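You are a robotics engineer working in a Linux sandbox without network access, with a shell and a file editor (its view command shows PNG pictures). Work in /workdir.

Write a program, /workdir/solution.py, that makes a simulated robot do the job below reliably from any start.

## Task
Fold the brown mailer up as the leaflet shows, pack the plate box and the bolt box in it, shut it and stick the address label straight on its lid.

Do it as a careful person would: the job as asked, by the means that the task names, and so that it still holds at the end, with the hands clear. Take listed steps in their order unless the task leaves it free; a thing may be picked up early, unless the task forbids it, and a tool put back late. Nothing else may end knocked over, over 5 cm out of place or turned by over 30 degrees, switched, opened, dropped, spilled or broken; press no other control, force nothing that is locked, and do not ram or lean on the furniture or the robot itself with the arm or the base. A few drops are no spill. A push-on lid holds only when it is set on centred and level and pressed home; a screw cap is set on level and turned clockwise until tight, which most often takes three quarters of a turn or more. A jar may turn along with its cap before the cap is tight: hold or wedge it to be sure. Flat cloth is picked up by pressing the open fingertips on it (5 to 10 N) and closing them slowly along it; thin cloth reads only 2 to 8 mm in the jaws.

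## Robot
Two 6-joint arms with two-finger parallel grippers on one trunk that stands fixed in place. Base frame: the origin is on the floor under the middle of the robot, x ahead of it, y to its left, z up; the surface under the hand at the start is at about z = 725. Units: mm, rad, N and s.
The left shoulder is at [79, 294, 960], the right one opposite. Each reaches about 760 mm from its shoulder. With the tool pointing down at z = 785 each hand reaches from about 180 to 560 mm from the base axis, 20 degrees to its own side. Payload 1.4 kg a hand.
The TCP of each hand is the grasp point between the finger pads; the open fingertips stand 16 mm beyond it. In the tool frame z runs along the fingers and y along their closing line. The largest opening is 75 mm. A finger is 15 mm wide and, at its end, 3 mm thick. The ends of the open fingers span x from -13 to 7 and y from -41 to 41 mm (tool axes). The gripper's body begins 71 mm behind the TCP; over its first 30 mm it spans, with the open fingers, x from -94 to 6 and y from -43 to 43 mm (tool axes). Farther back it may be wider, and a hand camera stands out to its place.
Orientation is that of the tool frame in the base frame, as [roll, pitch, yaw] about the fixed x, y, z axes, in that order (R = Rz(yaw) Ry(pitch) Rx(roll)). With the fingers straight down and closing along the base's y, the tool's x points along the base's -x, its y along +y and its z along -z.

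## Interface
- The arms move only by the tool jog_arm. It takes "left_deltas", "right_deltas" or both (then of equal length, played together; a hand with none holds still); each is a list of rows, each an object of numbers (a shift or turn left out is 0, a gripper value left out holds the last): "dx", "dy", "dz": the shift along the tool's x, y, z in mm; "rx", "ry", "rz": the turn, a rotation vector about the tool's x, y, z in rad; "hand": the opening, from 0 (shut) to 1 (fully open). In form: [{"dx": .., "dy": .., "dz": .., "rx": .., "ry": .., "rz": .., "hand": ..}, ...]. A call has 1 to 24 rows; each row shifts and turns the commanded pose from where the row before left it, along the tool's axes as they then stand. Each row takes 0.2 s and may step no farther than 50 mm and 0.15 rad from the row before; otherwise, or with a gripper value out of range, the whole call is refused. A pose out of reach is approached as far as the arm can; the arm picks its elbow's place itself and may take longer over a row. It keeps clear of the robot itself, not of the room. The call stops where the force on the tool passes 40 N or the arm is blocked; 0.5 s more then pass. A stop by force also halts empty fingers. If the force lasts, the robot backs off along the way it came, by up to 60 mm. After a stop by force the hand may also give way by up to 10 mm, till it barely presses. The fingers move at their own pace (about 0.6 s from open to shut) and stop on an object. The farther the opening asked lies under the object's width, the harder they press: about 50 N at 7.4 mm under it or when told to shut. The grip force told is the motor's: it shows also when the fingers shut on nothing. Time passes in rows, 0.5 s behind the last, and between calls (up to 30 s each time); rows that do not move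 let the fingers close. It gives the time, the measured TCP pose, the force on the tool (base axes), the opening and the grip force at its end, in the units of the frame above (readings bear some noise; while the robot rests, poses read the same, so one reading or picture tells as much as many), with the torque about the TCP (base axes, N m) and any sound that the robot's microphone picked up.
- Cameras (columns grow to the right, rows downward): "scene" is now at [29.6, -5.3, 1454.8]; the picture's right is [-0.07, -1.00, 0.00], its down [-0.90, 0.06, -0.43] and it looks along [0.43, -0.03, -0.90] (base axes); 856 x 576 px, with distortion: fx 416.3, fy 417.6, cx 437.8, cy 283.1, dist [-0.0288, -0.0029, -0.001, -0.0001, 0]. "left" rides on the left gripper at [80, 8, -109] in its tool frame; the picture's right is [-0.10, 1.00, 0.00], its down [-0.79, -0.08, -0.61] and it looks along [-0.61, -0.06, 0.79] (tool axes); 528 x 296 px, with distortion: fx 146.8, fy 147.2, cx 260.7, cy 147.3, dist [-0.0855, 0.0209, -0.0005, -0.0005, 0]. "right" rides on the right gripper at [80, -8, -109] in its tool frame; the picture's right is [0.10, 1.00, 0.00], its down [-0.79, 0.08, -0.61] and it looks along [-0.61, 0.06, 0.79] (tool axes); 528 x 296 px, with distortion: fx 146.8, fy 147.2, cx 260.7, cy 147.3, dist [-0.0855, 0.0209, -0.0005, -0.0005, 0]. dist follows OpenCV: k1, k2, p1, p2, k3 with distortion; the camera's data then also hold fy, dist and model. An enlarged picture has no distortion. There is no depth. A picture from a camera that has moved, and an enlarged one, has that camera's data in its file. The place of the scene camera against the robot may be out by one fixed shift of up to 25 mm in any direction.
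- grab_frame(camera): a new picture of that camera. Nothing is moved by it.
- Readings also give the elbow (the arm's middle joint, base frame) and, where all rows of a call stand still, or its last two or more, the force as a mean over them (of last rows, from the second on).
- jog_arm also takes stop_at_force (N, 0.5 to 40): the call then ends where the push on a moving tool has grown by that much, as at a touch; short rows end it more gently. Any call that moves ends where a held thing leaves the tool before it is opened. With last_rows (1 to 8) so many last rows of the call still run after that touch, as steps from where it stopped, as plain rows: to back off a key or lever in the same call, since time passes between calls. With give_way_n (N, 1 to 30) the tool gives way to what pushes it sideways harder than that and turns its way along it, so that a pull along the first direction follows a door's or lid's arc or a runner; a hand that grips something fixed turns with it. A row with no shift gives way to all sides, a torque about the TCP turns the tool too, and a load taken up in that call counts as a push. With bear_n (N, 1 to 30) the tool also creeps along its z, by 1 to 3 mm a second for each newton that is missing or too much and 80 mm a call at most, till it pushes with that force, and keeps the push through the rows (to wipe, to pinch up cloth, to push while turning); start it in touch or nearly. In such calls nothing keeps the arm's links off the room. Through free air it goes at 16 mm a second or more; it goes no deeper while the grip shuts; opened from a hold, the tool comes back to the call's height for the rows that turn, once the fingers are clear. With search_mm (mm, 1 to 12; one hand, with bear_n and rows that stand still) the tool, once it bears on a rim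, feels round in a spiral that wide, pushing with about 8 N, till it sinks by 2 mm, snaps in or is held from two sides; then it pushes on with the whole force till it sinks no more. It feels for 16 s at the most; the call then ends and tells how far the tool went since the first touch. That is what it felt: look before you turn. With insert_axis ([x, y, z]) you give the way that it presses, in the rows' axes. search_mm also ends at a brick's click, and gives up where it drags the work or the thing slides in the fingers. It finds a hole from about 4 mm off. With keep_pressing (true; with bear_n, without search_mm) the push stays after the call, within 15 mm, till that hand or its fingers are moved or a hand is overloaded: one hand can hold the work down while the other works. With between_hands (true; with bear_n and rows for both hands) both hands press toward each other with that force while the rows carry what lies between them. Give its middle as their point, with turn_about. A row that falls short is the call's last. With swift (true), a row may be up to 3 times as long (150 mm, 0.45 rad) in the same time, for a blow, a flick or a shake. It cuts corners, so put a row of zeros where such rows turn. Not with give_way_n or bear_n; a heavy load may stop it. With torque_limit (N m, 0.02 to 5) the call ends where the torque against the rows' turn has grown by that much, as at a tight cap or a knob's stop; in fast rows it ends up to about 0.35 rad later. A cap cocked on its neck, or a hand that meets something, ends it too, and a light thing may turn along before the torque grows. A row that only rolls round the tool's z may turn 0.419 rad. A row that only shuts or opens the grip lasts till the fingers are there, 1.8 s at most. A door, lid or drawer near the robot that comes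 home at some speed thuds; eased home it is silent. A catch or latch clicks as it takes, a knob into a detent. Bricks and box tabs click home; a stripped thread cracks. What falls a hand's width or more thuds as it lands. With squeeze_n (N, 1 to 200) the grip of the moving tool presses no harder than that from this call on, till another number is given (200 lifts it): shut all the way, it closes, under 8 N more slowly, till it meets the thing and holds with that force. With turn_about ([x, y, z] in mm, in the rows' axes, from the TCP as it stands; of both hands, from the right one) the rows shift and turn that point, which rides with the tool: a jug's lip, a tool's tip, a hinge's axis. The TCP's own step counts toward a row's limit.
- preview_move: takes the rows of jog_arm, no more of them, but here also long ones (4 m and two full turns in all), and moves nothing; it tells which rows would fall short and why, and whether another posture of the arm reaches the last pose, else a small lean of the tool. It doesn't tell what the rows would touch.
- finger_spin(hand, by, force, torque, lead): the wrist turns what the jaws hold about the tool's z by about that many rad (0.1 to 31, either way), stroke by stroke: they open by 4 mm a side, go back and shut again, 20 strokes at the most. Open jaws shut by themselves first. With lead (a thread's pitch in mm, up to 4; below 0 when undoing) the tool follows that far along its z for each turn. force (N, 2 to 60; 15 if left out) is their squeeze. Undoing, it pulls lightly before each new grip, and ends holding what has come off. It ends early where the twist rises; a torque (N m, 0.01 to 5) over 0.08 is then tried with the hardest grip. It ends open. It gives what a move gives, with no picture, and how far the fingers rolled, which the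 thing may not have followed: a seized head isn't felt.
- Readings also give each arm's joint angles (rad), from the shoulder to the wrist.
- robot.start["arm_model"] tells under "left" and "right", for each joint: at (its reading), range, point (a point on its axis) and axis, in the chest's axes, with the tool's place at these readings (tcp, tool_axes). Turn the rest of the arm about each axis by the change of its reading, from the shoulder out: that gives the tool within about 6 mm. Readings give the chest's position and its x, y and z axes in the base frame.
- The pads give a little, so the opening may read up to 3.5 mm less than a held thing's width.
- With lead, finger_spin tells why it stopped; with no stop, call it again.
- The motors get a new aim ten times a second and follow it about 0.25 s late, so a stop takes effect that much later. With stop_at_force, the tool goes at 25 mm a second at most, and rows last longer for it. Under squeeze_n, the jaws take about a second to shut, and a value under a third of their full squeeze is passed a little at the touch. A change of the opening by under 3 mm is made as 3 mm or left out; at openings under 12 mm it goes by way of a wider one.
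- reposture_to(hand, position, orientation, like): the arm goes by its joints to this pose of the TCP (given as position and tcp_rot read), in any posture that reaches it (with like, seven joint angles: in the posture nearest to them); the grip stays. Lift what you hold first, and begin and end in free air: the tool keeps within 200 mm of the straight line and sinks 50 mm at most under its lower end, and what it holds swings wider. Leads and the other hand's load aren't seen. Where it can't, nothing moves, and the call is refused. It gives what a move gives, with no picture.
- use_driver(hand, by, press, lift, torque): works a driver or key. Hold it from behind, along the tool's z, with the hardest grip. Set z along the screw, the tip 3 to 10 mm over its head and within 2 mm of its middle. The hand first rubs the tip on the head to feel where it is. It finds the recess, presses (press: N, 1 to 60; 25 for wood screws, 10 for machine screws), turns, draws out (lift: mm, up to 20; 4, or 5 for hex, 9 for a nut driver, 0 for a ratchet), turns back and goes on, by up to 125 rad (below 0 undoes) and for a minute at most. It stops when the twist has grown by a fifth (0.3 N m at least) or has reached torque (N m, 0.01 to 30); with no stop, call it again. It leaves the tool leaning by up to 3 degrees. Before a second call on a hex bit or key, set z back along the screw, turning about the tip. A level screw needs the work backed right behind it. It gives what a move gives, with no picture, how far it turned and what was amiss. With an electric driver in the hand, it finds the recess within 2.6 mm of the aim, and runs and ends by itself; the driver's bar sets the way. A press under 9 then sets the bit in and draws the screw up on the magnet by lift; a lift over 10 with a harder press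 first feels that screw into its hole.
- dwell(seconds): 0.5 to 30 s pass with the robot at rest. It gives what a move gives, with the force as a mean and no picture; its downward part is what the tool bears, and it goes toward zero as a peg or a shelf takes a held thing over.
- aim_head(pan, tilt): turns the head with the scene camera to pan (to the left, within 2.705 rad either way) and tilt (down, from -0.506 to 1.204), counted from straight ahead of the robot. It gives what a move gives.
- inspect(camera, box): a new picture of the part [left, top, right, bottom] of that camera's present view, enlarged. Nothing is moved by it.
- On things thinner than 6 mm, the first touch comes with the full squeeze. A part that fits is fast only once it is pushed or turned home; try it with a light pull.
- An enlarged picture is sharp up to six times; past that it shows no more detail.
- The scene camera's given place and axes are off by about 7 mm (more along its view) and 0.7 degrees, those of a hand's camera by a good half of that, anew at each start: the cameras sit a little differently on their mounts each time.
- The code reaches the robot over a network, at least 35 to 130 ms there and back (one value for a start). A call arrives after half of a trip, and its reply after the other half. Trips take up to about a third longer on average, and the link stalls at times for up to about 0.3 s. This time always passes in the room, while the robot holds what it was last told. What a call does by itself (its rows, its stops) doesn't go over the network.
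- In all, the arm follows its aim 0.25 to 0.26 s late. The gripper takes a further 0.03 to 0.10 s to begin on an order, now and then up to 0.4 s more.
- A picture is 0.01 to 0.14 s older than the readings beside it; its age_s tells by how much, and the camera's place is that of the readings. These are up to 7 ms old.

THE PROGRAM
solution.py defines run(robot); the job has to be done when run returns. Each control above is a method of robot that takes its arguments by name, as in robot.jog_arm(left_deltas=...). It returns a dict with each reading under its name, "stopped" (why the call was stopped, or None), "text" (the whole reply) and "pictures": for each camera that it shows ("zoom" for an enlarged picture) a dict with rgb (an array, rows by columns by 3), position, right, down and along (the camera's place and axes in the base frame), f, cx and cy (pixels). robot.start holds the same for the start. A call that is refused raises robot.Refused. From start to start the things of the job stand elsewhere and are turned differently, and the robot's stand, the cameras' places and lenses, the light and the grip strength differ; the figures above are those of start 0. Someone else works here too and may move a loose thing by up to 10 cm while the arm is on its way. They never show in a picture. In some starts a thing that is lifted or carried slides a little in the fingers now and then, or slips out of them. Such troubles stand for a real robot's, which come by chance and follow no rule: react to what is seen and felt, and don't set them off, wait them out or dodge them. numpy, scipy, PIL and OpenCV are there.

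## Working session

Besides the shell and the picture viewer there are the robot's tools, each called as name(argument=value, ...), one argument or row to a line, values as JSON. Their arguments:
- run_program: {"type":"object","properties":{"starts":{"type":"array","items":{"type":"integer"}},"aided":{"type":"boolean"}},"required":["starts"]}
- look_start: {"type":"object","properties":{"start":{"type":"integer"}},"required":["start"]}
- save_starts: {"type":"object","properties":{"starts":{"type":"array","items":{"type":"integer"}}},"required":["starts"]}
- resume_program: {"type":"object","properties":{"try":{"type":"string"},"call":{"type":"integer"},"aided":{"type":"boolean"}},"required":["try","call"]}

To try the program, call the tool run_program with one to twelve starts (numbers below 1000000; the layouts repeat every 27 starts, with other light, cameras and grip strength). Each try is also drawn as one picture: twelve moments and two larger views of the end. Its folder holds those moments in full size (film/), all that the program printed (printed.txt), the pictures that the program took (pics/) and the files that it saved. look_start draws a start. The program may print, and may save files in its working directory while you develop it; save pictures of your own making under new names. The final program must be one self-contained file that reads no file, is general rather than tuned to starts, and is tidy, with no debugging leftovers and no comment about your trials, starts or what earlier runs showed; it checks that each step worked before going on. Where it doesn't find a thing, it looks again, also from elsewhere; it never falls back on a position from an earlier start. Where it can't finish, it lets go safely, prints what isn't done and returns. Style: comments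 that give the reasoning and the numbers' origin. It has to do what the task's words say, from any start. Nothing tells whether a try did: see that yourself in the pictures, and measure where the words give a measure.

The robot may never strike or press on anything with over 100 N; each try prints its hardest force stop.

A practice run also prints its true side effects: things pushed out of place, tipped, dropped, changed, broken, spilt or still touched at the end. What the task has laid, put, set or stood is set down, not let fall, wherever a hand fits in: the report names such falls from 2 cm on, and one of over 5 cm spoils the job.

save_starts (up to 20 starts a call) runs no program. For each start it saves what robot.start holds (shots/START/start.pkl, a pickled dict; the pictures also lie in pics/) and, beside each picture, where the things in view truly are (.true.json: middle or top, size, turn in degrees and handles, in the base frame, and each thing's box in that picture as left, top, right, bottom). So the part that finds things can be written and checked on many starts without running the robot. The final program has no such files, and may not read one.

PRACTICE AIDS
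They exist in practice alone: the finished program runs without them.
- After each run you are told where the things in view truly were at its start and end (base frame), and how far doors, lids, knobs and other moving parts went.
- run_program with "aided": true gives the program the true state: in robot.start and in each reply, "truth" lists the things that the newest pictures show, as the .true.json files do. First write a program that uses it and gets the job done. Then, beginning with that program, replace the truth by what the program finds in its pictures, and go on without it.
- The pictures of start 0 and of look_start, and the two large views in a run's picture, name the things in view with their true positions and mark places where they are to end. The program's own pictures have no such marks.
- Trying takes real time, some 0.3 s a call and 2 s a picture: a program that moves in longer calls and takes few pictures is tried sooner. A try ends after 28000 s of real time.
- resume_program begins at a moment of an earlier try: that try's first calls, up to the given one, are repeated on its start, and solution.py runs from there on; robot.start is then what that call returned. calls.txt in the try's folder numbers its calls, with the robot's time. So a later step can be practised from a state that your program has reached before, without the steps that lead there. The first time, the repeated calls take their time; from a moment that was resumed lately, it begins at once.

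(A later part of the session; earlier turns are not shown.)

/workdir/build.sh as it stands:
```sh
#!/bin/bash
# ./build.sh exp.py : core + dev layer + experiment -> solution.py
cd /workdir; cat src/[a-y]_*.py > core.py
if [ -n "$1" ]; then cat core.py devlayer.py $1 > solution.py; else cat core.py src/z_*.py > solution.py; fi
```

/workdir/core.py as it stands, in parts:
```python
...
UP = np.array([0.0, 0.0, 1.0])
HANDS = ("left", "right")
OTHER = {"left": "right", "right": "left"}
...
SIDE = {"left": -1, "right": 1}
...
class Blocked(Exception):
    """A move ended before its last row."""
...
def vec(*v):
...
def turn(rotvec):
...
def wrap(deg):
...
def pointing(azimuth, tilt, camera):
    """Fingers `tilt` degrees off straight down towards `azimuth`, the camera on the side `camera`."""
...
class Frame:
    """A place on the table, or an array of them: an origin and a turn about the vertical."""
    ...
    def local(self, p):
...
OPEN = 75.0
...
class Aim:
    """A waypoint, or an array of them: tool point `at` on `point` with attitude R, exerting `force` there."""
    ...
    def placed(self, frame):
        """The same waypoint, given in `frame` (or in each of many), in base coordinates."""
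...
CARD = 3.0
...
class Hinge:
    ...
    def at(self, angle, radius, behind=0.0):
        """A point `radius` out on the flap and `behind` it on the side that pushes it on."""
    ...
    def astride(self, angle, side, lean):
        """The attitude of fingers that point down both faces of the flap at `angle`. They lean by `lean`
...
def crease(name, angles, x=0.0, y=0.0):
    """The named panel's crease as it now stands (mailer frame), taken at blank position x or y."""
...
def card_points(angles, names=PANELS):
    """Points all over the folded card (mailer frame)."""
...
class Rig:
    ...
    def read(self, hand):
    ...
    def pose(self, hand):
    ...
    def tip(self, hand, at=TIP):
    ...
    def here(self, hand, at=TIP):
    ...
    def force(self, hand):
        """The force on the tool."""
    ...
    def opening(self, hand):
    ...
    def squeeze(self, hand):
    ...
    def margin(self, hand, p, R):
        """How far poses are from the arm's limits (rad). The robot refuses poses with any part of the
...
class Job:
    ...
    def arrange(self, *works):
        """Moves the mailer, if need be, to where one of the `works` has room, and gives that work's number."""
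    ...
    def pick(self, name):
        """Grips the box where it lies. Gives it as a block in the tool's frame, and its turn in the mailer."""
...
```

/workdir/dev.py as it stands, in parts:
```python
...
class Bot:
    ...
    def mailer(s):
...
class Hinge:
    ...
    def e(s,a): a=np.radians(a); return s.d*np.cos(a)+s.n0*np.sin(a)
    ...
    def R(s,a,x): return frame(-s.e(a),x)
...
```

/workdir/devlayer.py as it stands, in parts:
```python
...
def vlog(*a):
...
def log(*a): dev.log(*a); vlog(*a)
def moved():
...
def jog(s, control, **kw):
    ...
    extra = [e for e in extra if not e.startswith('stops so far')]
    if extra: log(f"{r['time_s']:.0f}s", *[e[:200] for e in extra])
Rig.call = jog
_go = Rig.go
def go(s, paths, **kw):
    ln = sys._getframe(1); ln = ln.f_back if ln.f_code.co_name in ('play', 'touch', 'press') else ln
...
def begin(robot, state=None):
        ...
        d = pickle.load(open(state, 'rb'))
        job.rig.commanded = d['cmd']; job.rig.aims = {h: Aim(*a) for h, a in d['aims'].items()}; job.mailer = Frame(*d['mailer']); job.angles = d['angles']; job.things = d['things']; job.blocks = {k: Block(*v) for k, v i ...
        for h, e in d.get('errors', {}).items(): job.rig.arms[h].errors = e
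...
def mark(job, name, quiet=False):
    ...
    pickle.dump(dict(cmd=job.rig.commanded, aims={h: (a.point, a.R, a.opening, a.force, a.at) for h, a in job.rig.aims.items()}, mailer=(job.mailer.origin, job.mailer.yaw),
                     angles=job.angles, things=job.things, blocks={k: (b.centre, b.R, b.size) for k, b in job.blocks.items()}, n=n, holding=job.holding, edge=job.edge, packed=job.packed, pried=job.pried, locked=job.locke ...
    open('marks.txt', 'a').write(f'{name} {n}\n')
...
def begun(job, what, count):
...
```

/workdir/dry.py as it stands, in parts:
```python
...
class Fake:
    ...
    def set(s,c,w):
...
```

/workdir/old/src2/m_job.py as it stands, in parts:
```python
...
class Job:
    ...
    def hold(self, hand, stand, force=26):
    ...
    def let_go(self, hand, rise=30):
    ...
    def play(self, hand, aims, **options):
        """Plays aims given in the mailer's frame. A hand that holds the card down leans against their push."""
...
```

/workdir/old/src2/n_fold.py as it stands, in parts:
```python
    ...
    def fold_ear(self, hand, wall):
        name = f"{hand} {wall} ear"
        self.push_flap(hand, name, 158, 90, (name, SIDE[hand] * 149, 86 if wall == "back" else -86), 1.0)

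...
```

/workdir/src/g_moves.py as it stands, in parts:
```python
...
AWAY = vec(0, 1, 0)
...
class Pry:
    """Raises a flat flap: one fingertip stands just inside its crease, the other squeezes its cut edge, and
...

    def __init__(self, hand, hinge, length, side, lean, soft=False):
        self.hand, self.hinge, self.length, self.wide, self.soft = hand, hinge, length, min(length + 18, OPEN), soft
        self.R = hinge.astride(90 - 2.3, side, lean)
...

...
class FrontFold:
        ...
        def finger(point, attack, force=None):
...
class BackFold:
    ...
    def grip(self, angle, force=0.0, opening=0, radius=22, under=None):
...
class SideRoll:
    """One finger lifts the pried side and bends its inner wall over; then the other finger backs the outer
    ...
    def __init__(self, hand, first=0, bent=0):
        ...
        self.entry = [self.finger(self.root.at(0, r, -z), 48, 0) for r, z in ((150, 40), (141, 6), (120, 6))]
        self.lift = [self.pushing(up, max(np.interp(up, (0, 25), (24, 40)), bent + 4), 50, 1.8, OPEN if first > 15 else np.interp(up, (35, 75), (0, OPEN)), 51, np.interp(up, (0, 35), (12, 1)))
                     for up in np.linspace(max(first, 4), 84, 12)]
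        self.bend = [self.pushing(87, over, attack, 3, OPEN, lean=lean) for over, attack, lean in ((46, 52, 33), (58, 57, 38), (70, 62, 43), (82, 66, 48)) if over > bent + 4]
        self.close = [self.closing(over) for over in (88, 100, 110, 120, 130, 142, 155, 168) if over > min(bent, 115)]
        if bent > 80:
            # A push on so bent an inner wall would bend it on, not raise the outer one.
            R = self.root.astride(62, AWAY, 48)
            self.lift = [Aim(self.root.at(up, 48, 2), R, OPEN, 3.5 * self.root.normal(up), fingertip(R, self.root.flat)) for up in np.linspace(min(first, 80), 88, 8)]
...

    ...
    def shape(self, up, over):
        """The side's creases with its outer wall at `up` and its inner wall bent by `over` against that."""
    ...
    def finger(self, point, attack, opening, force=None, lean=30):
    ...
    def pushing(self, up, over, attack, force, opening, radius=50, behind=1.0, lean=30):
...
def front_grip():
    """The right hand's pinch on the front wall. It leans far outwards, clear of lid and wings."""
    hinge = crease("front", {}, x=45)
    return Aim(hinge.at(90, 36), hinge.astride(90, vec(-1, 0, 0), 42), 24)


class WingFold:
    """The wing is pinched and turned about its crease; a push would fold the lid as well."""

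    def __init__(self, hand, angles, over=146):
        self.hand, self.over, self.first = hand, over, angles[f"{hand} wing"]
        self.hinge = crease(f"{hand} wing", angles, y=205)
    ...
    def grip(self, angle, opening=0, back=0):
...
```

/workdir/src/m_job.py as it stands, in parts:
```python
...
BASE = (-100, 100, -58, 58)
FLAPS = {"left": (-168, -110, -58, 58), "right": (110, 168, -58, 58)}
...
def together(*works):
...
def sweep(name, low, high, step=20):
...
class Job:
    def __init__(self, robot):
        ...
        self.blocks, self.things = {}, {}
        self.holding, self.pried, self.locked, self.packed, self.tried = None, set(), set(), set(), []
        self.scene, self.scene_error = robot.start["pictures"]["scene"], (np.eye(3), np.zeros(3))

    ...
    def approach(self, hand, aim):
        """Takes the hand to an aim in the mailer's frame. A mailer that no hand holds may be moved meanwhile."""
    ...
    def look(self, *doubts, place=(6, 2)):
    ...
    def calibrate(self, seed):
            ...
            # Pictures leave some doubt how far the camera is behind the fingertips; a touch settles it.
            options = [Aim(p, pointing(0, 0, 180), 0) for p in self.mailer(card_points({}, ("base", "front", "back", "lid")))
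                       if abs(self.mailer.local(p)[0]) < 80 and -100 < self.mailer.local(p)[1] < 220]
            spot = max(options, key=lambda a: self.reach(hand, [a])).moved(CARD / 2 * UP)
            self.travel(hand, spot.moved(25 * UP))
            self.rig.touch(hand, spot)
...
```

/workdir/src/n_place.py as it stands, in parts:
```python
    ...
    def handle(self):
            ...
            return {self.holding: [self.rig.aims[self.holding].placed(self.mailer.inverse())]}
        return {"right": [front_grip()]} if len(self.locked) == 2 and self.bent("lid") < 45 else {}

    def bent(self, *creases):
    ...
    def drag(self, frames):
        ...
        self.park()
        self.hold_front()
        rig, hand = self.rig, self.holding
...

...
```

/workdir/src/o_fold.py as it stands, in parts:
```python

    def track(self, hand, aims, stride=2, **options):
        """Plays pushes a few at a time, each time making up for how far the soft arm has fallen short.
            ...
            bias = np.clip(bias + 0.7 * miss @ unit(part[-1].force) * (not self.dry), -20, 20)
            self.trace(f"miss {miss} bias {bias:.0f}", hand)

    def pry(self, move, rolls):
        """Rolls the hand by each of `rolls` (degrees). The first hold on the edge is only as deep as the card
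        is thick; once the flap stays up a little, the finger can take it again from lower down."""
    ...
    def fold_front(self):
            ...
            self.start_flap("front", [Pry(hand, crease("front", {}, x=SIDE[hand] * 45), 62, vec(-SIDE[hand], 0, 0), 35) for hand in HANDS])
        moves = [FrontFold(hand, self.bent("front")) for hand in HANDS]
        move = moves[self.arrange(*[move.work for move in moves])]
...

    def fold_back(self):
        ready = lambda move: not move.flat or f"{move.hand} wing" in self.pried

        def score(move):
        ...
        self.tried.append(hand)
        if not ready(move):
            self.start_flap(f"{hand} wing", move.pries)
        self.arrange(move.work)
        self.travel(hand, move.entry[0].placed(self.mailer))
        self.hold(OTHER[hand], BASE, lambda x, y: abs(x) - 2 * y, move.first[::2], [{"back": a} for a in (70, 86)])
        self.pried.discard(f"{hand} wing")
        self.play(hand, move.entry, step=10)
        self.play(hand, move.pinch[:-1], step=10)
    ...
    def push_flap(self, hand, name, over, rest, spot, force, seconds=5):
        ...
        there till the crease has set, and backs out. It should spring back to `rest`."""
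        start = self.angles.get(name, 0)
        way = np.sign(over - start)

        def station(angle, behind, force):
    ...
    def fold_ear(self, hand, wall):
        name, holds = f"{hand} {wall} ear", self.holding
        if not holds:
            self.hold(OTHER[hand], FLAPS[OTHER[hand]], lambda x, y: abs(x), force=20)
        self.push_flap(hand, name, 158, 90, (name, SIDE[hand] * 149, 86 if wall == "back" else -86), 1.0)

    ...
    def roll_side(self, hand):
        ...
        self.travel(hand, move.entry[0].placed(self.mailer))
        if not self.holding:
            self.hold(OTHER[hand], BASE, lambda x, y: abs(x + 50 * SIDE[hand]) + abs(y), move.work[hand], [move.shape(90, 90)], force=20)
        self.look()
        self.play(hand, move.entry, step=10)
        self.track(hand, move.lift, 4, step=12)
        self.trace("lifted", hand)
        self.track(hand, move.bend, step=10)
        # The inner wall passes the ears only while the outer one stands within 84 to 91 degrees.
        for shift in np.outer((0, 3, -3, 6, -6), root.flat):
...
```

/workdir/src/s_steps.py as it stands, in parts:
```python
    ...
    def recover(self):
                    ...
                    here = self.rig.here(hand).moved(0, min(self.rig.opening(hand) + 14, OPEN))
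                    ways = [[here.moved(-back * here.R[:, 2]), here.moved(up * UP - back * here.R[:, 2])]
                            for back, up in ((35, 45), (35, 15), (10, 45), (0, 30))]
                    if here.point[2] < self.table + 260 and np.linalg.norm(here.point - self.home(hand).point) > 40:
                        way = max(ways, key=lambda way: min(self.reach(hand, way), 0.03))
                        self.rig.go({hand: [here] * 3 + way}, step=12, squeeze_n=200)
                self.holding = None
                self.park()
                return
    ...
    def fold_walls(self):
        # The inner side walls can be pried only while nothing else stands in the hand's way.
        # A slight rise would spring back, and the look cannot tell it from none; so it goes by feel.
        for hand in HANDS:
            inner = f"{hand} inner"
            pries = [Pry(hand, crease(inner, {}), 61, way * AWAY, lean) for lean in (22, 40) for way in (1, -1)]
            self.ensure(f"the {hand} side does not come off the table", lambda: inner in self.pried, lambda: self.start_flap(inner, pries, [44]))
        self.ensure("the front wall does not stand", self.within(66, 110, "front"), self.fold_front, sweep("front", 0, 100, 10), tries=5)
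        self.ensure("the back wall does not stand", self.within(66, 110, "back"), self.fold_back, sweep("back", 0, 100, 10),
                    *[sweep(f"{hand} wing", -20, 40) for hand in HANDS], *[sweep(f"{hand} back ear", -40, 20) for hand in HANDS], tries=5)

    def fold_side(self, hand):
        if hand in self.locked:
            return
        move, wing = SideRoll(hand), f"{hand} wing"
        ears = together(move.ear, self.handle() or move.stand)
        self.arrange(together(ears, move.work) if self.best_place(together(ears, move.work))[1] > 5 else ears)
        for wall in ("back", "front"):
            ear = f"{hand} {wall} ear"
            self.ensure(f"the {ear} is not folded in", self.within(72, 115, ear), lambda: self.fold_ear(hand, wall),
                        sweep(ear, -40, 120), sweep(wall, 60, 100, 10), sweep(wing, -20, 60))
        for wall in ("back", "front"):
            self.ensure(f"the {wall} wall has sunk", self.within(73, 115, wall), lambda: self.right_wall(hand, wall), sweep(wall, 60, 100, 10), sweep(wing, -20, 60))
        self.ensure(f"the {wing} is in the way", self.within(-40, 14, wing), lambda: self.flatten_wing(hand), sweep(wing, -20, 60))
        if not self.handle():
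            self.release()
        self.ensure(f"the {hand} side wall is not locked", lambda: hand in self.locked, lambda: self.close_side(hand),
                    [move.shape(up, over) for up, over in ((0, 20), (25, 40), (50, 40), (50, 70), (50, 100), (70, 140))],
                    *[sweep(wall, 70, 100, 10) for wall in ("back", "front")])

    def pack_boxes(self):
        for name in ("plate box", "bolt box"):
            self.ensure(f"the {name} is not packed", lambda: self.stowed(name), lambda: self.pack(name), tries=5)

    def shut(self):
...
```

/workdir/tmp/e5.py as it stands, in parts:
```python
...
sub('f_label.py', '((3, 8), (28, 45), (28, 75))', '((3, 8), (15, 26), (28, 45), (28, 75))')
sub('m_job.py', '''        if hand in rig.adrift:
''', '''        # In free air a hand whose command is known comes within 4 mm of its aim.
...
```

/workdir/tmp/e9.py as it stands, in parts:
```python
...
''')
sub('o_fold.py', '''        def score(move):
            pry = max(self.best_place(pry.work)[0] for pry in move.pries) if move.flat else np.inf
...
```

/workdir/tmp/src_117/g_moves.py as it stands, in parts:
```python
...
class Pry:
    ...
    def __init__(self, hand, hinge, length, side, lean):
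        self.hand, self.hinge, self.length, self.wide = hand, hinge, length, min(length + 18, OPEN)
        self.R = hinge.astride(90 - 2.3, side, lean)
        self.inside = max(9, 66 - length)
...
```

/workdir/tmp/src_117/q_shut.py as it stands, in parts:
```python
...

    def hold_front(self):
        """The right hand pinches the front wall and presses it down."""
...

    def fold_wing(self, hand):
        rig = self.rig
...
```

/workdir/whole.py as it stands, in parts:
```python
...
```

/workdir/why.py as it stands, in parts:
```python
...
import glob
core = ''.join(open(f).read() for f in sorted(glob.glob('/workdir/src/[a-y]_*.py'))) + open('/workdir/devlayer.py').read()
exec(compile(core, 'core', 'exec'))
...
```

```bash
cd /workdir && cp -r src tmp/src_125 && cat > tmp/e1.py <<'EOF'
from sub import sub
import re
s=open('src/o_fold.py').read()
a=s.index('    def pry(self'); b=s.index('        moves = [FrontFold')
s=s[:a]+'''    def pry(self, move, roll, shift):
        """Rolls the hand by `roll` degrees, standing `shift` mm farther out. Tells whether the flap then
        presses on the finger."""
        rig, hand, stand, inner, wide = self.rig, move.hand, move.stand.moved(shift * move.hinge.flat), move.inner, move.wide
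        axis, push = self.mailer.R @ np.cross(move.hinge.flat, move.hinge.raised), -20 * UP
        # The squeeze draws the inner fingertip towards the crease, so the arm pulls against that.
        pull = push - 5 * self.mailer.R @ move.hinge.flat
        rolled = lambda angle, opening, force: Aim(pivot.point, turn(axis * np.radians(angle)) @ pivot.R, opening, force, inner(max(opening, move.length + 2)))
        self.play(hand, [stand.moved(8 * UP)], step=8)
        miss = (stand.point - self.mailer.local(rig.tip(hand, stand.at))) * (1 - UP)
        both = Aim(stand.tcp + move.R @ inner(0) + miss, move.R, wide, at=inner(0))
        self.play(hand, [both.moved(3 * UP), both, both.moved(0, force=-10 * UP)], step=8)
        for _ in range(2):
            rig.go({hand: rig.here(hand, inner(0.8 * wide)).moved(0, force=push)}, step=8)
        # The inner fingertip slides at about 14 N. The jaws are told an opening at which they press so
        # hard with that tip still inside the crease; left to shut, they would draw it onto the flap.
        rig.go({hand: [rig.aims[hand].moved(0, move.length + spare, pull) for spare in (4, 4, 0.5, 0.5)]}, squeeze_n=200)
        pivot = rig.here(hand, inner(move.length + 2))
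        rig.go({hand: [rolled(a, move.length + (0.5 if a < 20 else -2.6), pull) for a in np.linspace(0, roll, 8)]}, swing=0.05)
        risen = rig.squeeze(hand) > 1.5
        rig.go({hand: [rolled(roll, wide, push)] * 2 + [rolled(a, wide, push / 2) for a in np.linspace(roll, 1, 4)]}, swing=0.1)
        self.let_go(hand, 14)
        return risen or self.dry

    def start_flap(self, name, moves, nips):
        """Pries the named flap in one of the given ways, while the other hand holds the base. The first
        hold on the edge is only as deep as the card is thick, so a stiff flap is raised a little first, in
        up to `nips` goes; then the finger can take it from lower down. Tells whether it stays up."""
        move = moves[self.arrange(*[move.work for move in moves])]
        self.hold(OTHER[move.hand], BASE, lambda x, y: abs(x + 40 * SIDE[move.hand]) + abs(y), move.work[move.hand], force=15)
        self.travel(move.hand, move.stand.moved(25 * UP).placed(self.mailer))
        shifts = itertools.islice(itertools.cycle((-1, -4, 2, -2, 0)), self.tried.count(name), None)
        self.tried.append(name)
        self.practise(name, move)
        any(self.pry(move, 26, next(shifts)) for _ in range(nips))
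        self.pry(move, 44, -1 if nips else next(shifts))
        self.let_go(move.hand)
        self.let_go(OTHER[move.hand])
        self.angles[name] = 18
        self.park()
        self.review(sweep(name, 0, 40))
        return self.raised(name)

    def practise(self, name, move):
        pass

    def raised(self, name):
        """A pried flap springs back to 16 degrees or more; the look can take a flat one for up to 11."""
        return name in self.tried and self.bent(name) > 12

    def fold_front(self):
        pries = [Pry(hand, crease("front", {}, x=SIDE[hand] * 45), 62, vec(-SIDE[hand], 0, 0), 35) for hand in HANDS]
        if self.bent("front") < 25 and not self.start_flap("front", pries, 6):
            return
'''+s[b:]
open('src/o_fold.py','w').write(s)
sub('o_fold.py','''        ready = lambda move: not move.flat or f"{move.hand} wing" in self.pried
''','''        ready = lambda move: not move.flat or self.bent(f"{move.hand} wing") > 25
''')
sub('o_fold.py','''        if not ready(move):
            self.start_flap(f"{hand} wing", move.pries)
''','''        if not ready(move) and not self.start_flap(f"{hand} wing", move.pries, 1):
            return
''')
sub('o_fold.py','''        self.pried.discard(f"{hand} wing")
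''','')
sub('m_job.py','''        self.holding, self.pried, self.locked, self.packed, self.tried = None, set(), set(), set(), []''','''        self.holding, self.locked, self.packed, self.tried = None, set(), set(), []''')
sub('s_steps.py','''        # A slight rise would spring back, and the look cannot tell it from none; so it goes by feel.
''','')
sub('s_steps.py','''lambda: inner in self.pried, lambda: self.start_flap(inner, pries, [44]))''','''lambda: self.raised(inner), lambda: self.start_flap(inner, pries, 0), tries=6)''')
sub('s_steps.py','''self.fold_front, sweep("front", 0, 100, 10), tries=5)''','''self.fold_front, sweep("front", 0, 100, 10), tries=6)''')
sub('s_steps.py','''for hand in HANDS], tries=5)''','''for hand in HANDS], tries=6)''')
sub('g_moves.py','''lean, soft=False):
        self.hand, self.hinge, self.length, self.wide, self.soft = hand, hinge, length, min(length + 18, OPEN), soft''','''lean):
        self.hand, self.hinge, self.length, self.wide = hand, hinge, length, min(length + 18, OPEN)''')
# side roll
sub('g_moves.py','''        self.lift = [self.pushing(up, max(np.interp(up, (0, 25), (24, 40)), bent + 4), 50, 1.8, OPEN if first > 15 else np.interp(up, (35, 75), (0, OPEN)), 51, np.interp(up, (0, 35), (12, 1)))
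                     for up in np.linspace(max(first, 4), 84, 12)]
        self.bend = [self.pushing(87, over, attack, 3, OPEN, lean=lean) for over, attack, lean in ((46, 52, 33), (58, 57, 38), (70, 62, 43), (82, 66, 48)) if over > bent + 4]
''','''        # The inner crease gives by some 25 degrees under the push. The finger moves down the inner wall as
        # soon as it can, lest that wall slip away under it.
        bent = max(bent, 15)
        self.lift = [self.pushing(up, bent + np.interp(up, (0, 25), (9, 25)), 50, np.interp(up, (15, 45), (1.8, 2.2)),
                                  OPEN if first > 15 else np.interp(up, (35, 75), (0, OPEN)), np.interp(up, (15, 45), (50, 32)), np.interp(up, (0, 35), (12, 1)))
                     for up in np.linspace(max(first, 4), 84, 12)]
        self.bend = [self.pushing(87, over, attack, 150 / radius, OPEN, radius, lean=lean)
                     for over, attack, radius, lean in ((46, 52, 37, 33), (58, 57, 43, 38), (70, 62, 48, 43), (82, 66, 50, 48)) if over > min(bent + 20, 80)]
''')
sub('g_moves.py','''        if bent > 80:
            # A push on so bent an inner wall would bend it on, not raise the outer one.
''','''        if bent > 60 and first > 15:
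            # A push on so bent an inner wall would bend it on, not raise the outer one.
            self.bend = self.bend * int(bent < 80)
''')
EOF
PYTHONPATH=. python3 tmp/e1.py; grep -n "soft\|pried" src/*.py devlayer.py dry.py | cut -c1-170; sed -n '/^class BackFold/,/^class SideRoll/p' src/g_moves.py
```

```text
src/a_base.py:242:        """The pose to command so that the soft joints, once bent, give the aim's pose and force."""
src/g_moves.py:35:    """One finger goes under the pried front wall and pushes it over; the other stays ahead of the wall."""
src/g_moves.py:55:    """A pried wing, lightly pinched, is the handle by which lid and back wall are swung over."""
src/g_moves.py:59:        self.pries = [Pry(hand, crease(f"{hand} wing", {}, y=y), 54.5, AWAY, lean, soft=True) for y, lean in ((202, 42), (188, 46), (202, 30))]
src/g_moves.py:86:    """One finger lifts the pried side and bends its inner wall over; then the other finger backs the outer
src/n_place.py:227:        # The friction on the table, about 0.35, bends the soft arms back by 6 mm a newton. It is fed forward,
src/o_fold.py:3:        """Plays pushes a few at a time, each time making up for how far the soft arm has fallen short.
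src/o_fold.py:60:        """A pried flap springs back to 16 degrees or more; the look can take a flat one for up to 11."""
src/r_label.py:40:            # A label that holds on keeps the soft arm back.
src/s_steps.py:104:        # The inner side walls can be pried only while nothing else stands in the hand's way.
devlayer.py:120:        job.rig.commanded = d['cmd']; job.rig.aims = {h: Aim(*a) for h, a in d['aims'].items()}; job.mailer = Frame(*d['mailer']); job.angles = d['angles'
devlayer.py:129:                     angles=job.angles, things=job.things, blocks={k: (b.centre, b.R, b.size) for k, b in job.blocks.items()}, n=n, holding=job.holding, e
class BackFold:
    """A pried wing, lightly pinched, is the handle by which lid and back wall are swung over."""

    def __init__(self, hand, angles, over=142):
        self.hand, self.over, self.flat = hand, over, angles["back"] < 15
        self.pries = [Pry(hand, crease(f"{hand} wing", {}, y=y), 54.5, AWAY, lean, soft=True) for y, lean in ((202, 42), (188, 46), (202, 30))]
        self.entry = [self.grip(0, 0, 50, 76, 30), self.grip(0, 0, 50, 68, 4), self.grip(0, 0, 50, 24, 4)]
        self.pinch = [self.grip(0, 0, opening, 24, 5 + (opening == 0)) for opening in (40, 30, 20, 10, 7, 0)]
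        start = 3 if self.flat else min(angles["back"], 62)
        self.first, self.second = self.arc(start, start + 17, 84), self.arc(46, 84, over)
        if not self.flat:
            # After a fold that fell short the wing stands free in the air.
            spot = crease(f"{hand} wing", angles, y=192).at(angles[f"{hand} wing"], 24)
            self.pinch = [Aim(spot, self.first[0].R, opening) for opening in (50, 20, 0)]
            self.entry = [self.pinch[0].moved(-back * self.first[0].R[:, 2]) for back in (65, 0)]
        # The other hand must be able to stand on the base, and then on its side flap.
        self.work = {hand: self.entry + self.first[::3] + self.second[::-3],
                     OTHER[hand]: [mirrored(OTHER[hand], *stand, 62, 26) for stand in ((0, -25, CARD, 90, 12, -90), (-148, -19, CARD, 0, 24, 0))]}

    def grip(self, angle, force=0.0, opening=0, radius=22, under=None):
        # The wing bends and turns in the pinch on the way, which keeps the wrist within its range.
        lean, bend = np.interp(angle, (0, 20, 85, 125), (26, 20, -25, -42)), np.interp(angle, (0, 70, 142), (27, 24, -12))
        wall, wing = crease("back", {}), crease(f"{self.hand} wing", {"back": angle}, y=192)
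        R = wing.astride(bend, wall.along(angle), lean)
        point = wing.at(bend, radius, 2) if under is None else wing.at(0, radius, -under)
        return Aim(point, R, opening, force * wall.normal(angle), fingertip(R, -wing.normal(bend), opening))

    def arc(self, start, loaded, end):
        return [self.grip(a, np.interp(a, (start, loaded), (0.3, 2.6))) for a in np.linspace(start, end, int((end - start) / 8) + 1)]


class SideRoll:
```

```bash
cd /workdir && cat > tmp/e2.py <<'EOF'
from sub import sub
sub('g_moves.py',', soft=True)',')')
sub('g_moves.py','''    return Aim(hinge.at(90, 36), hinge.astride(90, vec(-1, 0, 0), 42), 24)
''','''    return Aim(hinge.at(90, 36), hinge.astride(90, vec(-1, 0, 0), 42), 24)


def side_grip(hand):
    """A pinch on a locked side wall, whose middle lies 3 mm inside its crease."""
    hinge = crease(f"{hand} outer", {}, y=29)
    return Aim(hinge.at(90, 28, -3.2), hinge.astride(90, AWAY, 48), 32)
''')
s=open('src/q_shut.py').read()
a=s.index('    def hold_front'); b=s.index('    def fold_wing')
s=s[:a]+s[b:]
s=s.replace('hold_front','hold_wall')
open('src/q_shut.py','w').write(s)
sub('p_pack.py','hold_front','hold_wall')
sub('n_place.py','self.hold_front()','self.hold_wall()')
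sub('n_place.py','''        return {"right": [front_grip()]} if len(self.locked) == 2 and self.bent("lid") < 45 else {}
''','''        if self.bent("lid") > 45:
            return {}
        return {"right": [front_grip()]} if len(self.locked) == 2 else {hand: [side_grip(hand)] for hand in self.locked}

    def hold_wall(self):
        """Pinches the wall that is the box's handle, and presses it down."""
        if self.holding:
            return
        (hand, (grip,)), = self.handle().items()
        self.approach(hand, grip.moved(55 * UP))
        self.play(hand, [grip], step=12)
        self.play(hand, [grip.moved(0, 0)] * 4, squeeze_n=30)
        self.rig.go({hand: self.rig.here(hand).moved(0, 0, -14 * UP)}, step=8, squeeze_n=200)
        self.holding = hand
''')
sub('o_fold.py','''        start = self.angles.get(name, 0)
        way = np.sign(over - start)
''','''        if self.locked:
            self.hold_wall()
        elif not self.holding:
            self.hold(OTHER[hand], FLAPS[OTHER[hand]], lambda x, y: abs(x), force=18)
        start = self.angles.get(name, 0)
        way = np.sign(over - start)
''')
sub('o_fold.py','''        name, holds = f"{hand} {wall} ear", self.holding
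        if not holds:
            self.hold(OTHER[hand], FLAPS[OTHER[hand]], lambda x, y: abs(x), force=20)
''','''        name = f"{hand} {wall} ear"
''')
sub('o_fold.py','''        if not self.holding:
            self.hold(OTHER[hand], BASE, lambda x, y: abs(x + 50 * SIDE[hand]) + abs(y), move.work[hand], [move.shape(90, 90)], force=20)
        self.look()
''','''        if self.locked:
            self.hold_wall()
        else:
            self.hold(OTHER[hand], BASE, lambda x, y: abs(x + 50 * SIDE[hand]) + abs(y), move.work[hand], [move.shape(90, 90)], force=18)
        self.look()
''')
sub('o_fold.py','''            self.trace(f"miss {miss} bias {bias:.0f}", hand)
''','''            self.trace(f"miss {miss} bias {bias:.0f}", hand)
            if np.linalg.norm(miss) > slack:
                raise Blocked("the finger is held back")
''')
sub('o_fold.py','def track(self, hand, aims, stride=2, **options):','def track(self, hand, aims, stride=2, slack=np.inf, **options):')
sub('o_fold.py','''        self.track(hand, move.lift, 4, step=12)
        self.trace("lifted", hand)
        self.track(hand, move.bend, step=10)
''','''        # On its right way the finger keeps within 10 mm of its aims.
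        self.track(hand, move.lift, 4, slack=18, step=12)
        self.trace("lifted", hand)
        self.track(hand, move.bend, slack=18, step=10)
''')
s=open('src/s_steps.py').read()
a=s.index('    def fold_side'); b=s.index('    def pack_boxes')
s=s[:a]+'''    def fold_side(self, hand):
        move, wing = SideRoll(hand), f"{hand} wing"
        walls = [sweep(wall, 60, 100, 10) for wall in ("back", "front")]

        def attempt():
            ears = together(move.ear, self.handle() or move.stand)
            if min(self.bent(f"{hand} {wall} ear") for wall in ("back", "front")) < 72:
                self.arrange(together(ears, move.work) if self.best_place(together(ears, move.work))[1] > 5 else ears)
            for wall, shapes in zip(("back", "front"), walls):
                ear = f"{hand} {wall} ear"
                self.ensure(f"the {ear} is not folded in", self.within(72, 115, ear), lambda: self.fold_ear(hand, wall),
                            sweep(ear, -40, 120), shapes, sweep(wing, -20, 60))
            for wall, shapes in zip(("back", "front"), walls):
                self.ensure(f"the {wall} wall has sunk", self.within(73, 115, wall), lambda: self.right_wall(hand, wall), shapes, sweep(wing, -20, 60))
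            self.ensure(f"the {wing} is in the way", self.within(-40, 14, wing), lambda: self.flatten_wing(hand), sweep(wing, -20, 60))
            if not self.locked:
                self.release()
            self.begun(f"{hand} side roll", 0)
            self.close_side(hand)
        self.ensure(f"the {hand} side wall is not locked", lambda: hand in self.locked, attempt,
                    [move.shape(up, over) for up in (0, 25, 50, 70) for over in (25, 50, 80, 110, 140)], *walls, tries=5)

'''+s[b:]
s=s.replace('''                    ways = [[here.moved(-back * here.R[:, 2]), here.moved(up * UP - back * here.R[:, 2])]
                            for back, up in ((35, 45), (35, 15), (10, 45), (0, 30))]
                    if here.point[2] < self.table + 260 and np.linalg.norm(here.point - self.home(hand).point) > 40:
                        way = max(ways, key=lambda way: min(self.reach(hand, way), 0.03))
                        self.rig.go({hand: [here] * 3 + way}, step=12, squeeze_n=200)
''','''                    ways = [[here.moved(-back * here.R[:, 2]), here.moved(up * UP - back * here.R[:, 2])]
                            for back, up in ((35, 45), (35, 15), (10, 45), (0, 30))]
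                    way = max(ways, key=lambda way: min(self.reach(hand, way), 0.03))
                    # A hand at the end of its reach is left to `park`, which takes it back by its joints.
                    if tries_left and here.point[2] < self.table + 260 and np.linalg.norm(here.point - self.home(hand).point) > 40:
                        self.rig.go({hand: [here] * 3 + way * int(self.reach(hand, way) > -0.03)}, step=12, squeeze_n=200)
''')
open('src/s_steps.py','w').write(s)
sub('m_job.py','''            options = [Aim(p, pointing(0, 0, 180), 0) for p in self.mailer(card_points({}, ("base", "front", "back", "lid")))
                       if abs(self.mailer.local(p)[0]) < 80 and -100 < self.mailer.local(p)[1] < 220]
            spot = max(options, key=lambda a: self.reach(hand, [a])).moved(CARD / 2 * UP)
''','''            spots = [(x, 0) for x in range(-200, 201, 25)] + [(x, y) for x in (-70, 0, 70) for y in range(-90, 271, 30)]
            spot = max((Aim(self.mailer(x, y, CARD), pointing(0, 0, 180), 0) for x, y in spots),
                       key=lambda a: min(self.reach(hand, [a]), (a.point[0] - self.edge) / 100))
''')
EOF
PYTHONPATH=. python3 tmp/e2.py; sed -i 's/ job.pried = d.get(.pried., set());//; s/ pried=job.pried,/ tried=job.tried,/; s/job.tried = \[\];/job.tried = d.get("tried", []);/' devlayer.py
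python3 - <<'EOF'
s=open('/workdir/devlayer.py').read()
s=s.replace("""    if extra: log(f"{r['time_s']:.0f}s", *[e[:200] for e in extra])
""","""    if extra: log(f"{r['time_s']:.0f}s", *[e[:200] for e in extra])
    if r.get('stopped') and 'held thing' not in r['stopped']:
        vlog('   STOP', *[f"{h[0]} F{s.force(h)} T{np.array(r[h + '_wrist_torque']) * 10} q{np.degrees(r[h + '_joint angles'])} m{s.margin(h, *s.pose(h)):.2f}" for h in HANDS], str({k: v for k, v in kw.items() if 'deltas' not in k}))
""")
open('/workdir/devlayer.py','w').write(s)
EOF
cat src/q_shut.py src/p_pack.py
```

```text
    # ------------------------------------------------------------ shutting

    def fold_wing(self, hand):
        rig = self.rig
        self.arrange(WingFold(hand, self.angles).work)
        self.release()
        move = WingFold(hand, self.angles)
        grip = lambda *a: move.grip(*a).placed(self.mailer)
        self.approach(hand, move.grip(move.first, 40, 55))
        mend = rig.settle(hand, grip(move.first, 40))
        rig.go({hand: [mend(grip(move.first))] * 3}, squeeze_n=200)
        self.trace("pinched", hand)
        rig.go({hand: [mend(grip(a)) for a in np.linspace(move.first, move.over, 20)]}, swing=0.14)
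        rig.wait(5)
        self.trace("over", hand)
        rig.go({hand: [grip(a) for a in np.linspace(move.over, 88, 8)] + [grip(88, 36)] * 2 + [grip(88, 36, 55)]}, swing=0.14)
        self.angles[f"{hand} wing"] = 86

    def fold_tuck(self):
        self.hold_wall()
        move = TuckFold(self.angles)
        self.travel("left", move.entry[0].placed(self.mailer))
        self.play("left", move.entry[1:], step=15)
        self.play("left", move.arc[:1] * 3, squeeze_n=200)
        self.trace("pinched", "left")
        self.play("left", move.arc, step=30, swing=0.09)
        self.rig.wait(7)
        self.trace("over", "left")
        self.play("left", move.forward, step=20)
        self.rig.wait(3)
        self.play("left", move.out, step=15)
        self.angles = {**self.angles, "lid": -2, "tuck": 68}

    def fold_lid(self):
        self.hold_wall()
        move = LidFold(dict(self.angles))
        self.travel("left", move.entry.placed(self.mailer))
        self.play("left", move.bend, step=10)
        self.angles.update({"lid": 10, "tuck": move.BENT})
        self.trace("bent", "left")
        self.release()
        self.track("left", move.carry, 3, step=12)
        self.trace("carried", "left")
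        self.play("left", move.roll, swing=0.08)
        self.trace("rolled", "left")
        self.track("left", move.press, step=8)
        self.play("left", [move.pressing(90, 90, 62, force) for force in (8, 8, 14, 14)])
        self.rig.wait(5)
        self.trace(f"pressed {self.mailer.local(self.rig.tip('left', self.rig.aims['left'].at))}", "left")
        self.angles.update({"lid": 90, "tuck": 90})
        self.let_go("left", 110)

    def trace(self, tag, hand):
        pass

    # ------------------------------------------------------------ packing

    def remember(self, name, block):
        """Notes where a thing is. What lies in or on the mailer is in nothing's way."""
        self.blocks[name] = block
        self.things.pop(name, None)
        if not self.contains(block):
            self.things[name] = block.points()
            if name == "label":
                self.things["feeder"] = Block(block(0, FEEDER_BEHIND, -FEEDER[2] / 2), block.R, FEEDER).points()

    def contains(self, block):
        return (np.abs(self.mailer.local(block.centre)[:2]) < (100, 60)).all()

    def sight(self, names, camera="scene"):
        """Looks for the named things. Gives those that the camera does not show."""
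        missing, card = [], Card(self.mailer, self.angles)
        view = self.view(camera, hidden_by=card) if names else None
        for name in names:
            block = locate_thing(view, name, self.table + FEEDER[2] * (name == "label"))
            if block is None:
                missing.append(name)
                continue
            if self.contains(block):
                # There it lies on the mailer's floor or lid, and so elsewhere on the same line of sight.
                z = self.table + (LABEL_SPOT[2] if name == "label" else CARD + block.size[2] / 2)
                block = Block(view.on_level(view.project(block.centre), z)[0], block.R, block.size)
            if camera == "scene":
                block = fit_block(self.view(camera, block.points(), card), name, block, (5, 5, 0, 0, 0, 3), (6, 4, 3, 2, 2))[0]
            if name not in self.blocks or np.linalg.norm(block.centre - self.blocks[name].centre) > 4:
                self.note(f"sight {name} {camera} {block.centre} {block.yaw:.1f} local {self.mailer.local(block.centre)} {wrap(2 * (block.yaw - self.mailer.yaw)) / 2:.1f}")
            self.remember(name, block)
        return missing

    def survey(self, names):
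        """Finds the named things, moving the arms out of the camera's way as need be."""
        for aside in (400, 120, 560):
            for hand in {"right" if name == "label" else "left" for name in names} - {self.holding}:
                self.travel(hand, self.home(hand, aside))
            names = self.sight(names)
            if not names:
                return
        for name in names:
            if name not in self.blocks or not self.peep(name):
                raise GiveUp(f"the {name} is not to be seen")

    def peep(self, name):
        """Looks with a hand's camera round where a thing was last seen; the standing lid may hide it."""
        hand = "right" if name == "label" else "left"
        if hand == self.holding:
            self.release()
        tree, upright = self.obstacles(), ATTITUDES[ATTITUDES[:, 2, 2] < -0.85]
        for shift in ((0, 0), (60, 0), (-60, 0), (0, 80), (0, -80)):
            aims = [Aim(self.blocks[name].centre + vec(*shift, height), R, OPEN) for R in upright for height in (90, 140)]
            room = np.minimum(self.clearance(hand, aims, tree), 200 * self.rig.margin(hand, *stack(aims)))
            if room.max() > 15:
                self.travel(hand, aims[np.argmax(np.minimum(room, 30) - [30 * aim.R[2, 2] for aim in aims])])
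                self.rig.wait(0.5)
                if not self.sight([name], hand):
                    return True
        return False

    def shove(self, name, shift):
        """Draws a box along by a fingertip on its top."""
        block = self.blocks[name]
        cloud, top = self.things.pop(name, None), block(0, 0, block.size[2] / 2)
        tree, parts = self.obstacles(), np.linspace(0, 1, int(np.linalg.norm(shift) / 25) + 2)
        way = lambda R, parts: [Aim(top + part * shift, R, 0, at=fingertip(R, UP, -2)) for part in parts]

        def room(R):
            aims = way(R, (0, 1))
            aims += [aims[0].moved(45 * UP), aims[1].moved(30 * UP)]
            return min(100 * self.reach("left", aims), self.clearance("left", aims, tree).min() + 8, 20) - 15 * R[2, 2]
        aims = way(max(ATTITUDES[ATTITUDES[:, 2, 2] < -0.6], key=room), parts)
        self.note(f"shove {name} {shift} room {room(aims[0].R):.0f}")
        if cloud is not None:
            self.things[name] = cloud
        self.travel("left", aims[0].moved(45 * UP))
        self.draw({"left": aims})
        self.remember(name, Block(block.centre + shift, block.R, block.size))

    def fetch(self, name):
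        """Draws a box that cannot be gripped where it lies to a free place, about 400 mm from the arm's foot."""
        cloud, centre = self.things.pop(name), self.blocks[name].centre
        tree, self.things[name] = self.obstacles(), cloud

        def worth(shift):
            free = [min(tree.query(cloud[::3] + part * shift)[0].min(), 60) for part in (0.1, 0.3, 0.5, 0.7, 1)]
            off = abs(np.linalg.norm((centre + shift - self.rig.arms["left"].foot)[:2]) - 400)
            return 10 * min(*free, 15) + 2 * free[-1] - off - 5 * max(self.edge + 15 - cloud[:, 0].min() - shift[0], 0)
        self.shove(name, max((length * vec(cos(a), sin(a), 0) for length in (50, 90, 130) for a in range(0, 360, 20)), key=worth))

    def choose_grip(self, name):
        """The left hand's grip (an aim in the box's own axes) and the box's turn in the mailer that leave
        most room, and the room that the grip has on the table."""
        block, best, cloud = self.blocks[name], (-np.inf,), self.things.pop(name)
        tree, way = self.obstacles(), lowering(name)
        for lean, end, along in itertools.product(range(-40, 41, 10), (0, 180), (-20, -10, 0, 10, 20)):
            grip = box_grip(name, lean, end, along)
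            picks = [grip.placed(block).moved(up * UP) for up in (0, 60)]
            room = min(self.clearance("left", picks, tree, table=False).min(), 100 * self.reach("left", picks))
            for flip in (0, 180):
                puts = [grip.placed(Block(place.centre, place.R @ yawed(flip), place.size)).moved(0, block.size[1] + 4) for place in way]
                rooms = room, self.room("left", puts, ("lid", "tuck", "left wing", "right wing")), 4 * self.room("left", puts, PANELS) + 20
                score = sum(min(r, 25) + 4 * min(r - 10, 0) for r in rooms) - 0.2 * abs(along) - 0.15 * abs(lean)
                if score > best[0]:
                    best = score, grip, yawed(flip), room, rooms, (lean, end, along, flip)
        self.note("grip", name, best[5], np.array(best[4]))
        self.things[name] = cloud
        return best[1:4]

    def pick(self, name):
        """Grips the box where it lies. Gives it as a block in the tool's frame, and its turn in the mailer."""
        rig, fetched = self.rig, 0
        for _ in range(6):
            self.survey([name])
            if self.contains(self.blocks[name]):
                raise Blocked(f"the {name} is in the mailer")
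            block, (grip, flip, room) = self.blocks[name], self.choose_grip(name)
            if room < 8 - 4 * fetched:
                self.fetch(name)
                fetched += 1
                continue
            self.travel("left", grip.placed(block).moved(50 * UP))
            mend = rig.settle("left", grip.placed(block).moved(50 * UP))
            view = self.view("left")
            seen, matched, _ = fit_block(view, name, block, (8, 8, 0, 0, 0, 4))
            self.note(f"hover {(seen.centre - block.centre) * 10} {seen.yaw - block.yaw:.1f} share {matched:.2f}")
            self.seen_block(view, seen)
            # Otherwise it has been moved since the scene camera saw it.
            if matched > 0.7:
                break
        else:
            raise Blocked(f"the {name} cannot be gripped")
        rig.go({"left": [mend(grip.placed(seen).moved(up * UP)) for up in (20, 0)]}, step=10)
        rig.go({"left": [rig.aims["left"].moved(0, 0)] * 6}, squeeze_n=20)
        self.trace("gripped", "left")
        p, R = rig.pose("left")
        held = Block((seen.centre - p) @ R * (1, 0, 1), grip.R.T, seen.size)
        self.check_grip(held)
        del self.things[name]
        return held, flip

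    def check_grip(self, held):
        # The pads give, so the opening reads up to 3.5 mm less than the box's width (task sheet).
        if abs(self.rig.opening("left") - held.size[1] + 1) > 5:
            raise Blocked("the box is not between the fingers")

    def put_in(self, name, held, flip):
        rig, way = self.rig, lowering(name)
        carrying = lambda place: Aim(place.centre, place.R @ flip @ held.R.T, 0, at=held.centre)
        rig.go({"left": rig.aims["left"].moved(30 * UP)}, step=10)
        self.check_grip(held)
        self.carry("left", held, carrying(way[0]).moved(15 * UP))
        self.check_grip(held)
        # It may have slid and turned between the fingers.
        p, R = rig.pose("left")
        view = self.view("left")
        seen, matched, _ = fit_block(view, name, Block(p + R @ held.centre, R @ held.R, held.size), (12, 1, 4, 1, 6, 1), (20, 12, 8, 5, 3, 2, 2))
        self.note(f"held {held.centre * 10} {(seen.centre - p) @ R * 10} {np.degrees(rotvec(held.R.T @ R.T @ seen.R))} share {matched:.2f}")
        self.seen_block(view, seen)
        if matched > 0.7:
            held = Block((held.centre + ((seen.centre - p) @ R - held.centre) * 0.8) * (1, 0, 1), R.T @ seen.R, held.size)
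        aims = [carrying(place).placed(self.mailer) for place in way]
        mend = rig.settle("left", aims[1])
        rig.go({"left": [mend(aim) for aim in aims[2:]]}, step=5)
        self.check_grip(held)
        self.trace(f"down {self.mailer.local(rig.tip('left', held.centre))}", "left")
        rig.go({"left": [rig.aims["left"].moved(0, held.size[1] + 6)] * 3}, squeeze_n=200)
        last = rig.aims["left"]
        rig.go({"left": [last.moved(25 * last.R @ held.R[:, 2]), mend(aims[0]).moved(0, last.opening)]}, step=10)
        self.packed.add(name)

    def pack(self, name):
        rig, way = self.rig, lowering(name)
        self.arrange(*[{"left": [box_grip(name, lean, end, 0).placed(place) for place in way[::2]]} for lean in (-20, 0, 20) for end in (0, 180)])
        if self.contains(self.blocks[name]):
            self.hold_wall()
            self.shove(name, self.mailer(way[-1].centre * (1, 1.2, 0)) - self.blocks[name](0, 0, 0) * (1 - UP) - self.table * UP)
            self.packed.add(name)
            return
        self.release()
        held, flip = self.pick(name)
        origin = rig.aims["left"]
        try:
            self.put_in(name, held, flip)
        except Blocked:
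            # A box that is still in the hand goes back to where it lay.
            if abs(rig.opening("left") - held.size[1] + 1) < 4:
                rig.go({"left": rig.here("left").moved(50 * UP)}, step=10)
                self.carry("left", held, origin.moved(30 * UP).placed(self.mailer.inverse()))
                rig.go({"left": origin}, step=8)
            raise

    def stowed(self, name):
        """Whether the box lies in the mailer, clear of where wings, tuck and second box have to go."""
        if self.sight([name]) or self.dry:
            # The walls may hide it; then it counts that it was let go inside.
            return name in self.packed
        points = self.mailer.local(self.blocks[name].points())
        return np.abs(points[:, 0]).max() < 94 and points[:, 1].max() < 66 and points[:, 1].min() > (5 if name == "plate box" else -54)

    def carry(self, hand, held, goal):
        self.rig.arms[hand].load = np.array([(*p, 5) for p in held.points(20)])
        try:
            self.approach(hand, goal)
        finally:
            self.rig.arms[hand].load = np.zeros((0, 4))

    def seen_block(self, view, block):
        pass
```

```bash
cd /workdir && cat > wholex.py <<'EOF'
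def trial(self, move, P):
    rig, hand, stand, inner, wide = self.rig, move.hand, move.stand.moved(P['shift'] * move.hinge.flat), move.inner, move.wide
    axis, push = self.mailer.R @ np.cross(move.hinge.flat, move.hinge.raised), -P['push'] * UP
    pull = push - P['pull'] * self.mailer.R @ move.hinge.flat
    close, extra = P['close']
    rolled = lambda angle, opening, force: Aim(pivot.point, turn(axis * np.radians(angle)) @ pivot.R, opening, force, inner(max(opening, move.length + 2)))
    self.play(hand, [stand.moved(8 * UP)], step=8)
    miss = (stand.point - self.mailer.local(rig.tip(hand, stand.at))) * (1 - UP)
    both = Aim(stand.tcp + move.R @ inner(0) + miss, move.R, wide, at=inner(0))
    self.play(hand, [both.moved(3 * UP), both, both.moved(0, force=-10 * UP)], step=8)
    for _ in range(2):
        rig.go({hand: rig.here(hand, inner(P['frac'] * wide)).moved(0, force=push)}, step=8)
    rig.go({hand: [rig.aims[hand].moved(0, move.length + close + spare, pull) for spare in (3.5, 3.5, 0, 0)]}, squeeze_n=200)
    pivot = rig.here(hand, inner(move.length + 2)); seat = rig.opening(hand), rig.squeeze(hand)
    rig.go({hand: [rolled(a, move.length + close - 3.1 * extra, pull) for a in np.linspace(0, 15, P['rows'] + 1)]}, swing=0.14)
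    log('TRIAL', json.dumps({**P, 'hand': hand, 'seat': [round(v, 1) for v in seat], 'end': [round(rig.opening(hand), 1), round(rig.squeeze(hand), 1)], 'angle': round([t['now'] for n, t in TRUTH.items() if n.endswith('front wall')][0], 1)}))
    rig.go({hand: [rolled(15, wide, push)] * 2 + [rolled(a, wide, push / 2) for a in (8, 1)]}, swing=0.14)
    self.let_go(hand, 14)
def practise(self, name, move):
    if name != 'front' or self.tried.count(name) > 1 or self.dry: return
    rnd = np.random.default_rng(int(abs(self.mailer.origin[1]) * 1000)); pick = lambda *a: a[rnd.integers(len(a))]
    for k in range(22):
        before = dict(TRUTH['brown mailer'])
        trial(self, move, dict(k=k, frac=pick(0.3, 0.55, 0.8), shift=pick(-2.5, 0, 2.5), close=pick((0.5, 0), (3.6, 1), (0.5, 1), (-2.5, 0)), pull=pick(0, 5, 9), rows=pick(2, 8), push=pick(16, 20)))
        after = TRUTH['brown mailer']
        self.mailer = Frame(self.mailer.origin + (np.array(after['centre']) - before['centre']) * (1 - UP), self.mailer.yaw + wrap(after['yaw'] - before['yaw']))
Job.practise = practise
EOF
cat whole.py >> wholex.py; ./build.sh wholex.py; cat dryall.sh; nproc; STARTS="1 4 6 8 13 25" ./dryall.sh; python3 drysum.py 1 4 6 8 13 25
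```

```text
#!/bin/bash
cd /workdir; cp solution.py tmp/sol_dry.py; mkdir -p tmp/dryout; rm -f tmp/dryout/*
export SOL=/workdir/tmp/sol_dry.py OMP_NUM_THREADS=1 OPENBLAS_NUM_THREADS=1
printf "%s\n" ${STARTS:-$(seq 0 26)} | xargs -P ${P:-2} -I{} sh -c "nice python3 dry.py {} '==|WARN|arrange|slide|route|grip|pusher cost|attempt [0-9]{3}|NEAR.*(box|feeder|leaflet)|holder' > tmp/dryout/{}.txt 2>&1"
echo done > tmp/dryout/done
2
1 sl6 fws:route11 bws:route10 bbp:grip-33,12,45 N:draw/bolt 2
4 sl8 :Wtravel lsc:route7 lsc:Wdraw bws:route5 bws:worth9 rwf:route9 rwf:Wtravel rwf:worth11
6 sl7 lsc:route7
8 sl5 :Wtravel
13 sl9 bws:route5 bws:worth10 bbp:grip-29,20,40 N:draw/bolt 1
25 sl5 fws:route9 lfe:Wlet_go
```

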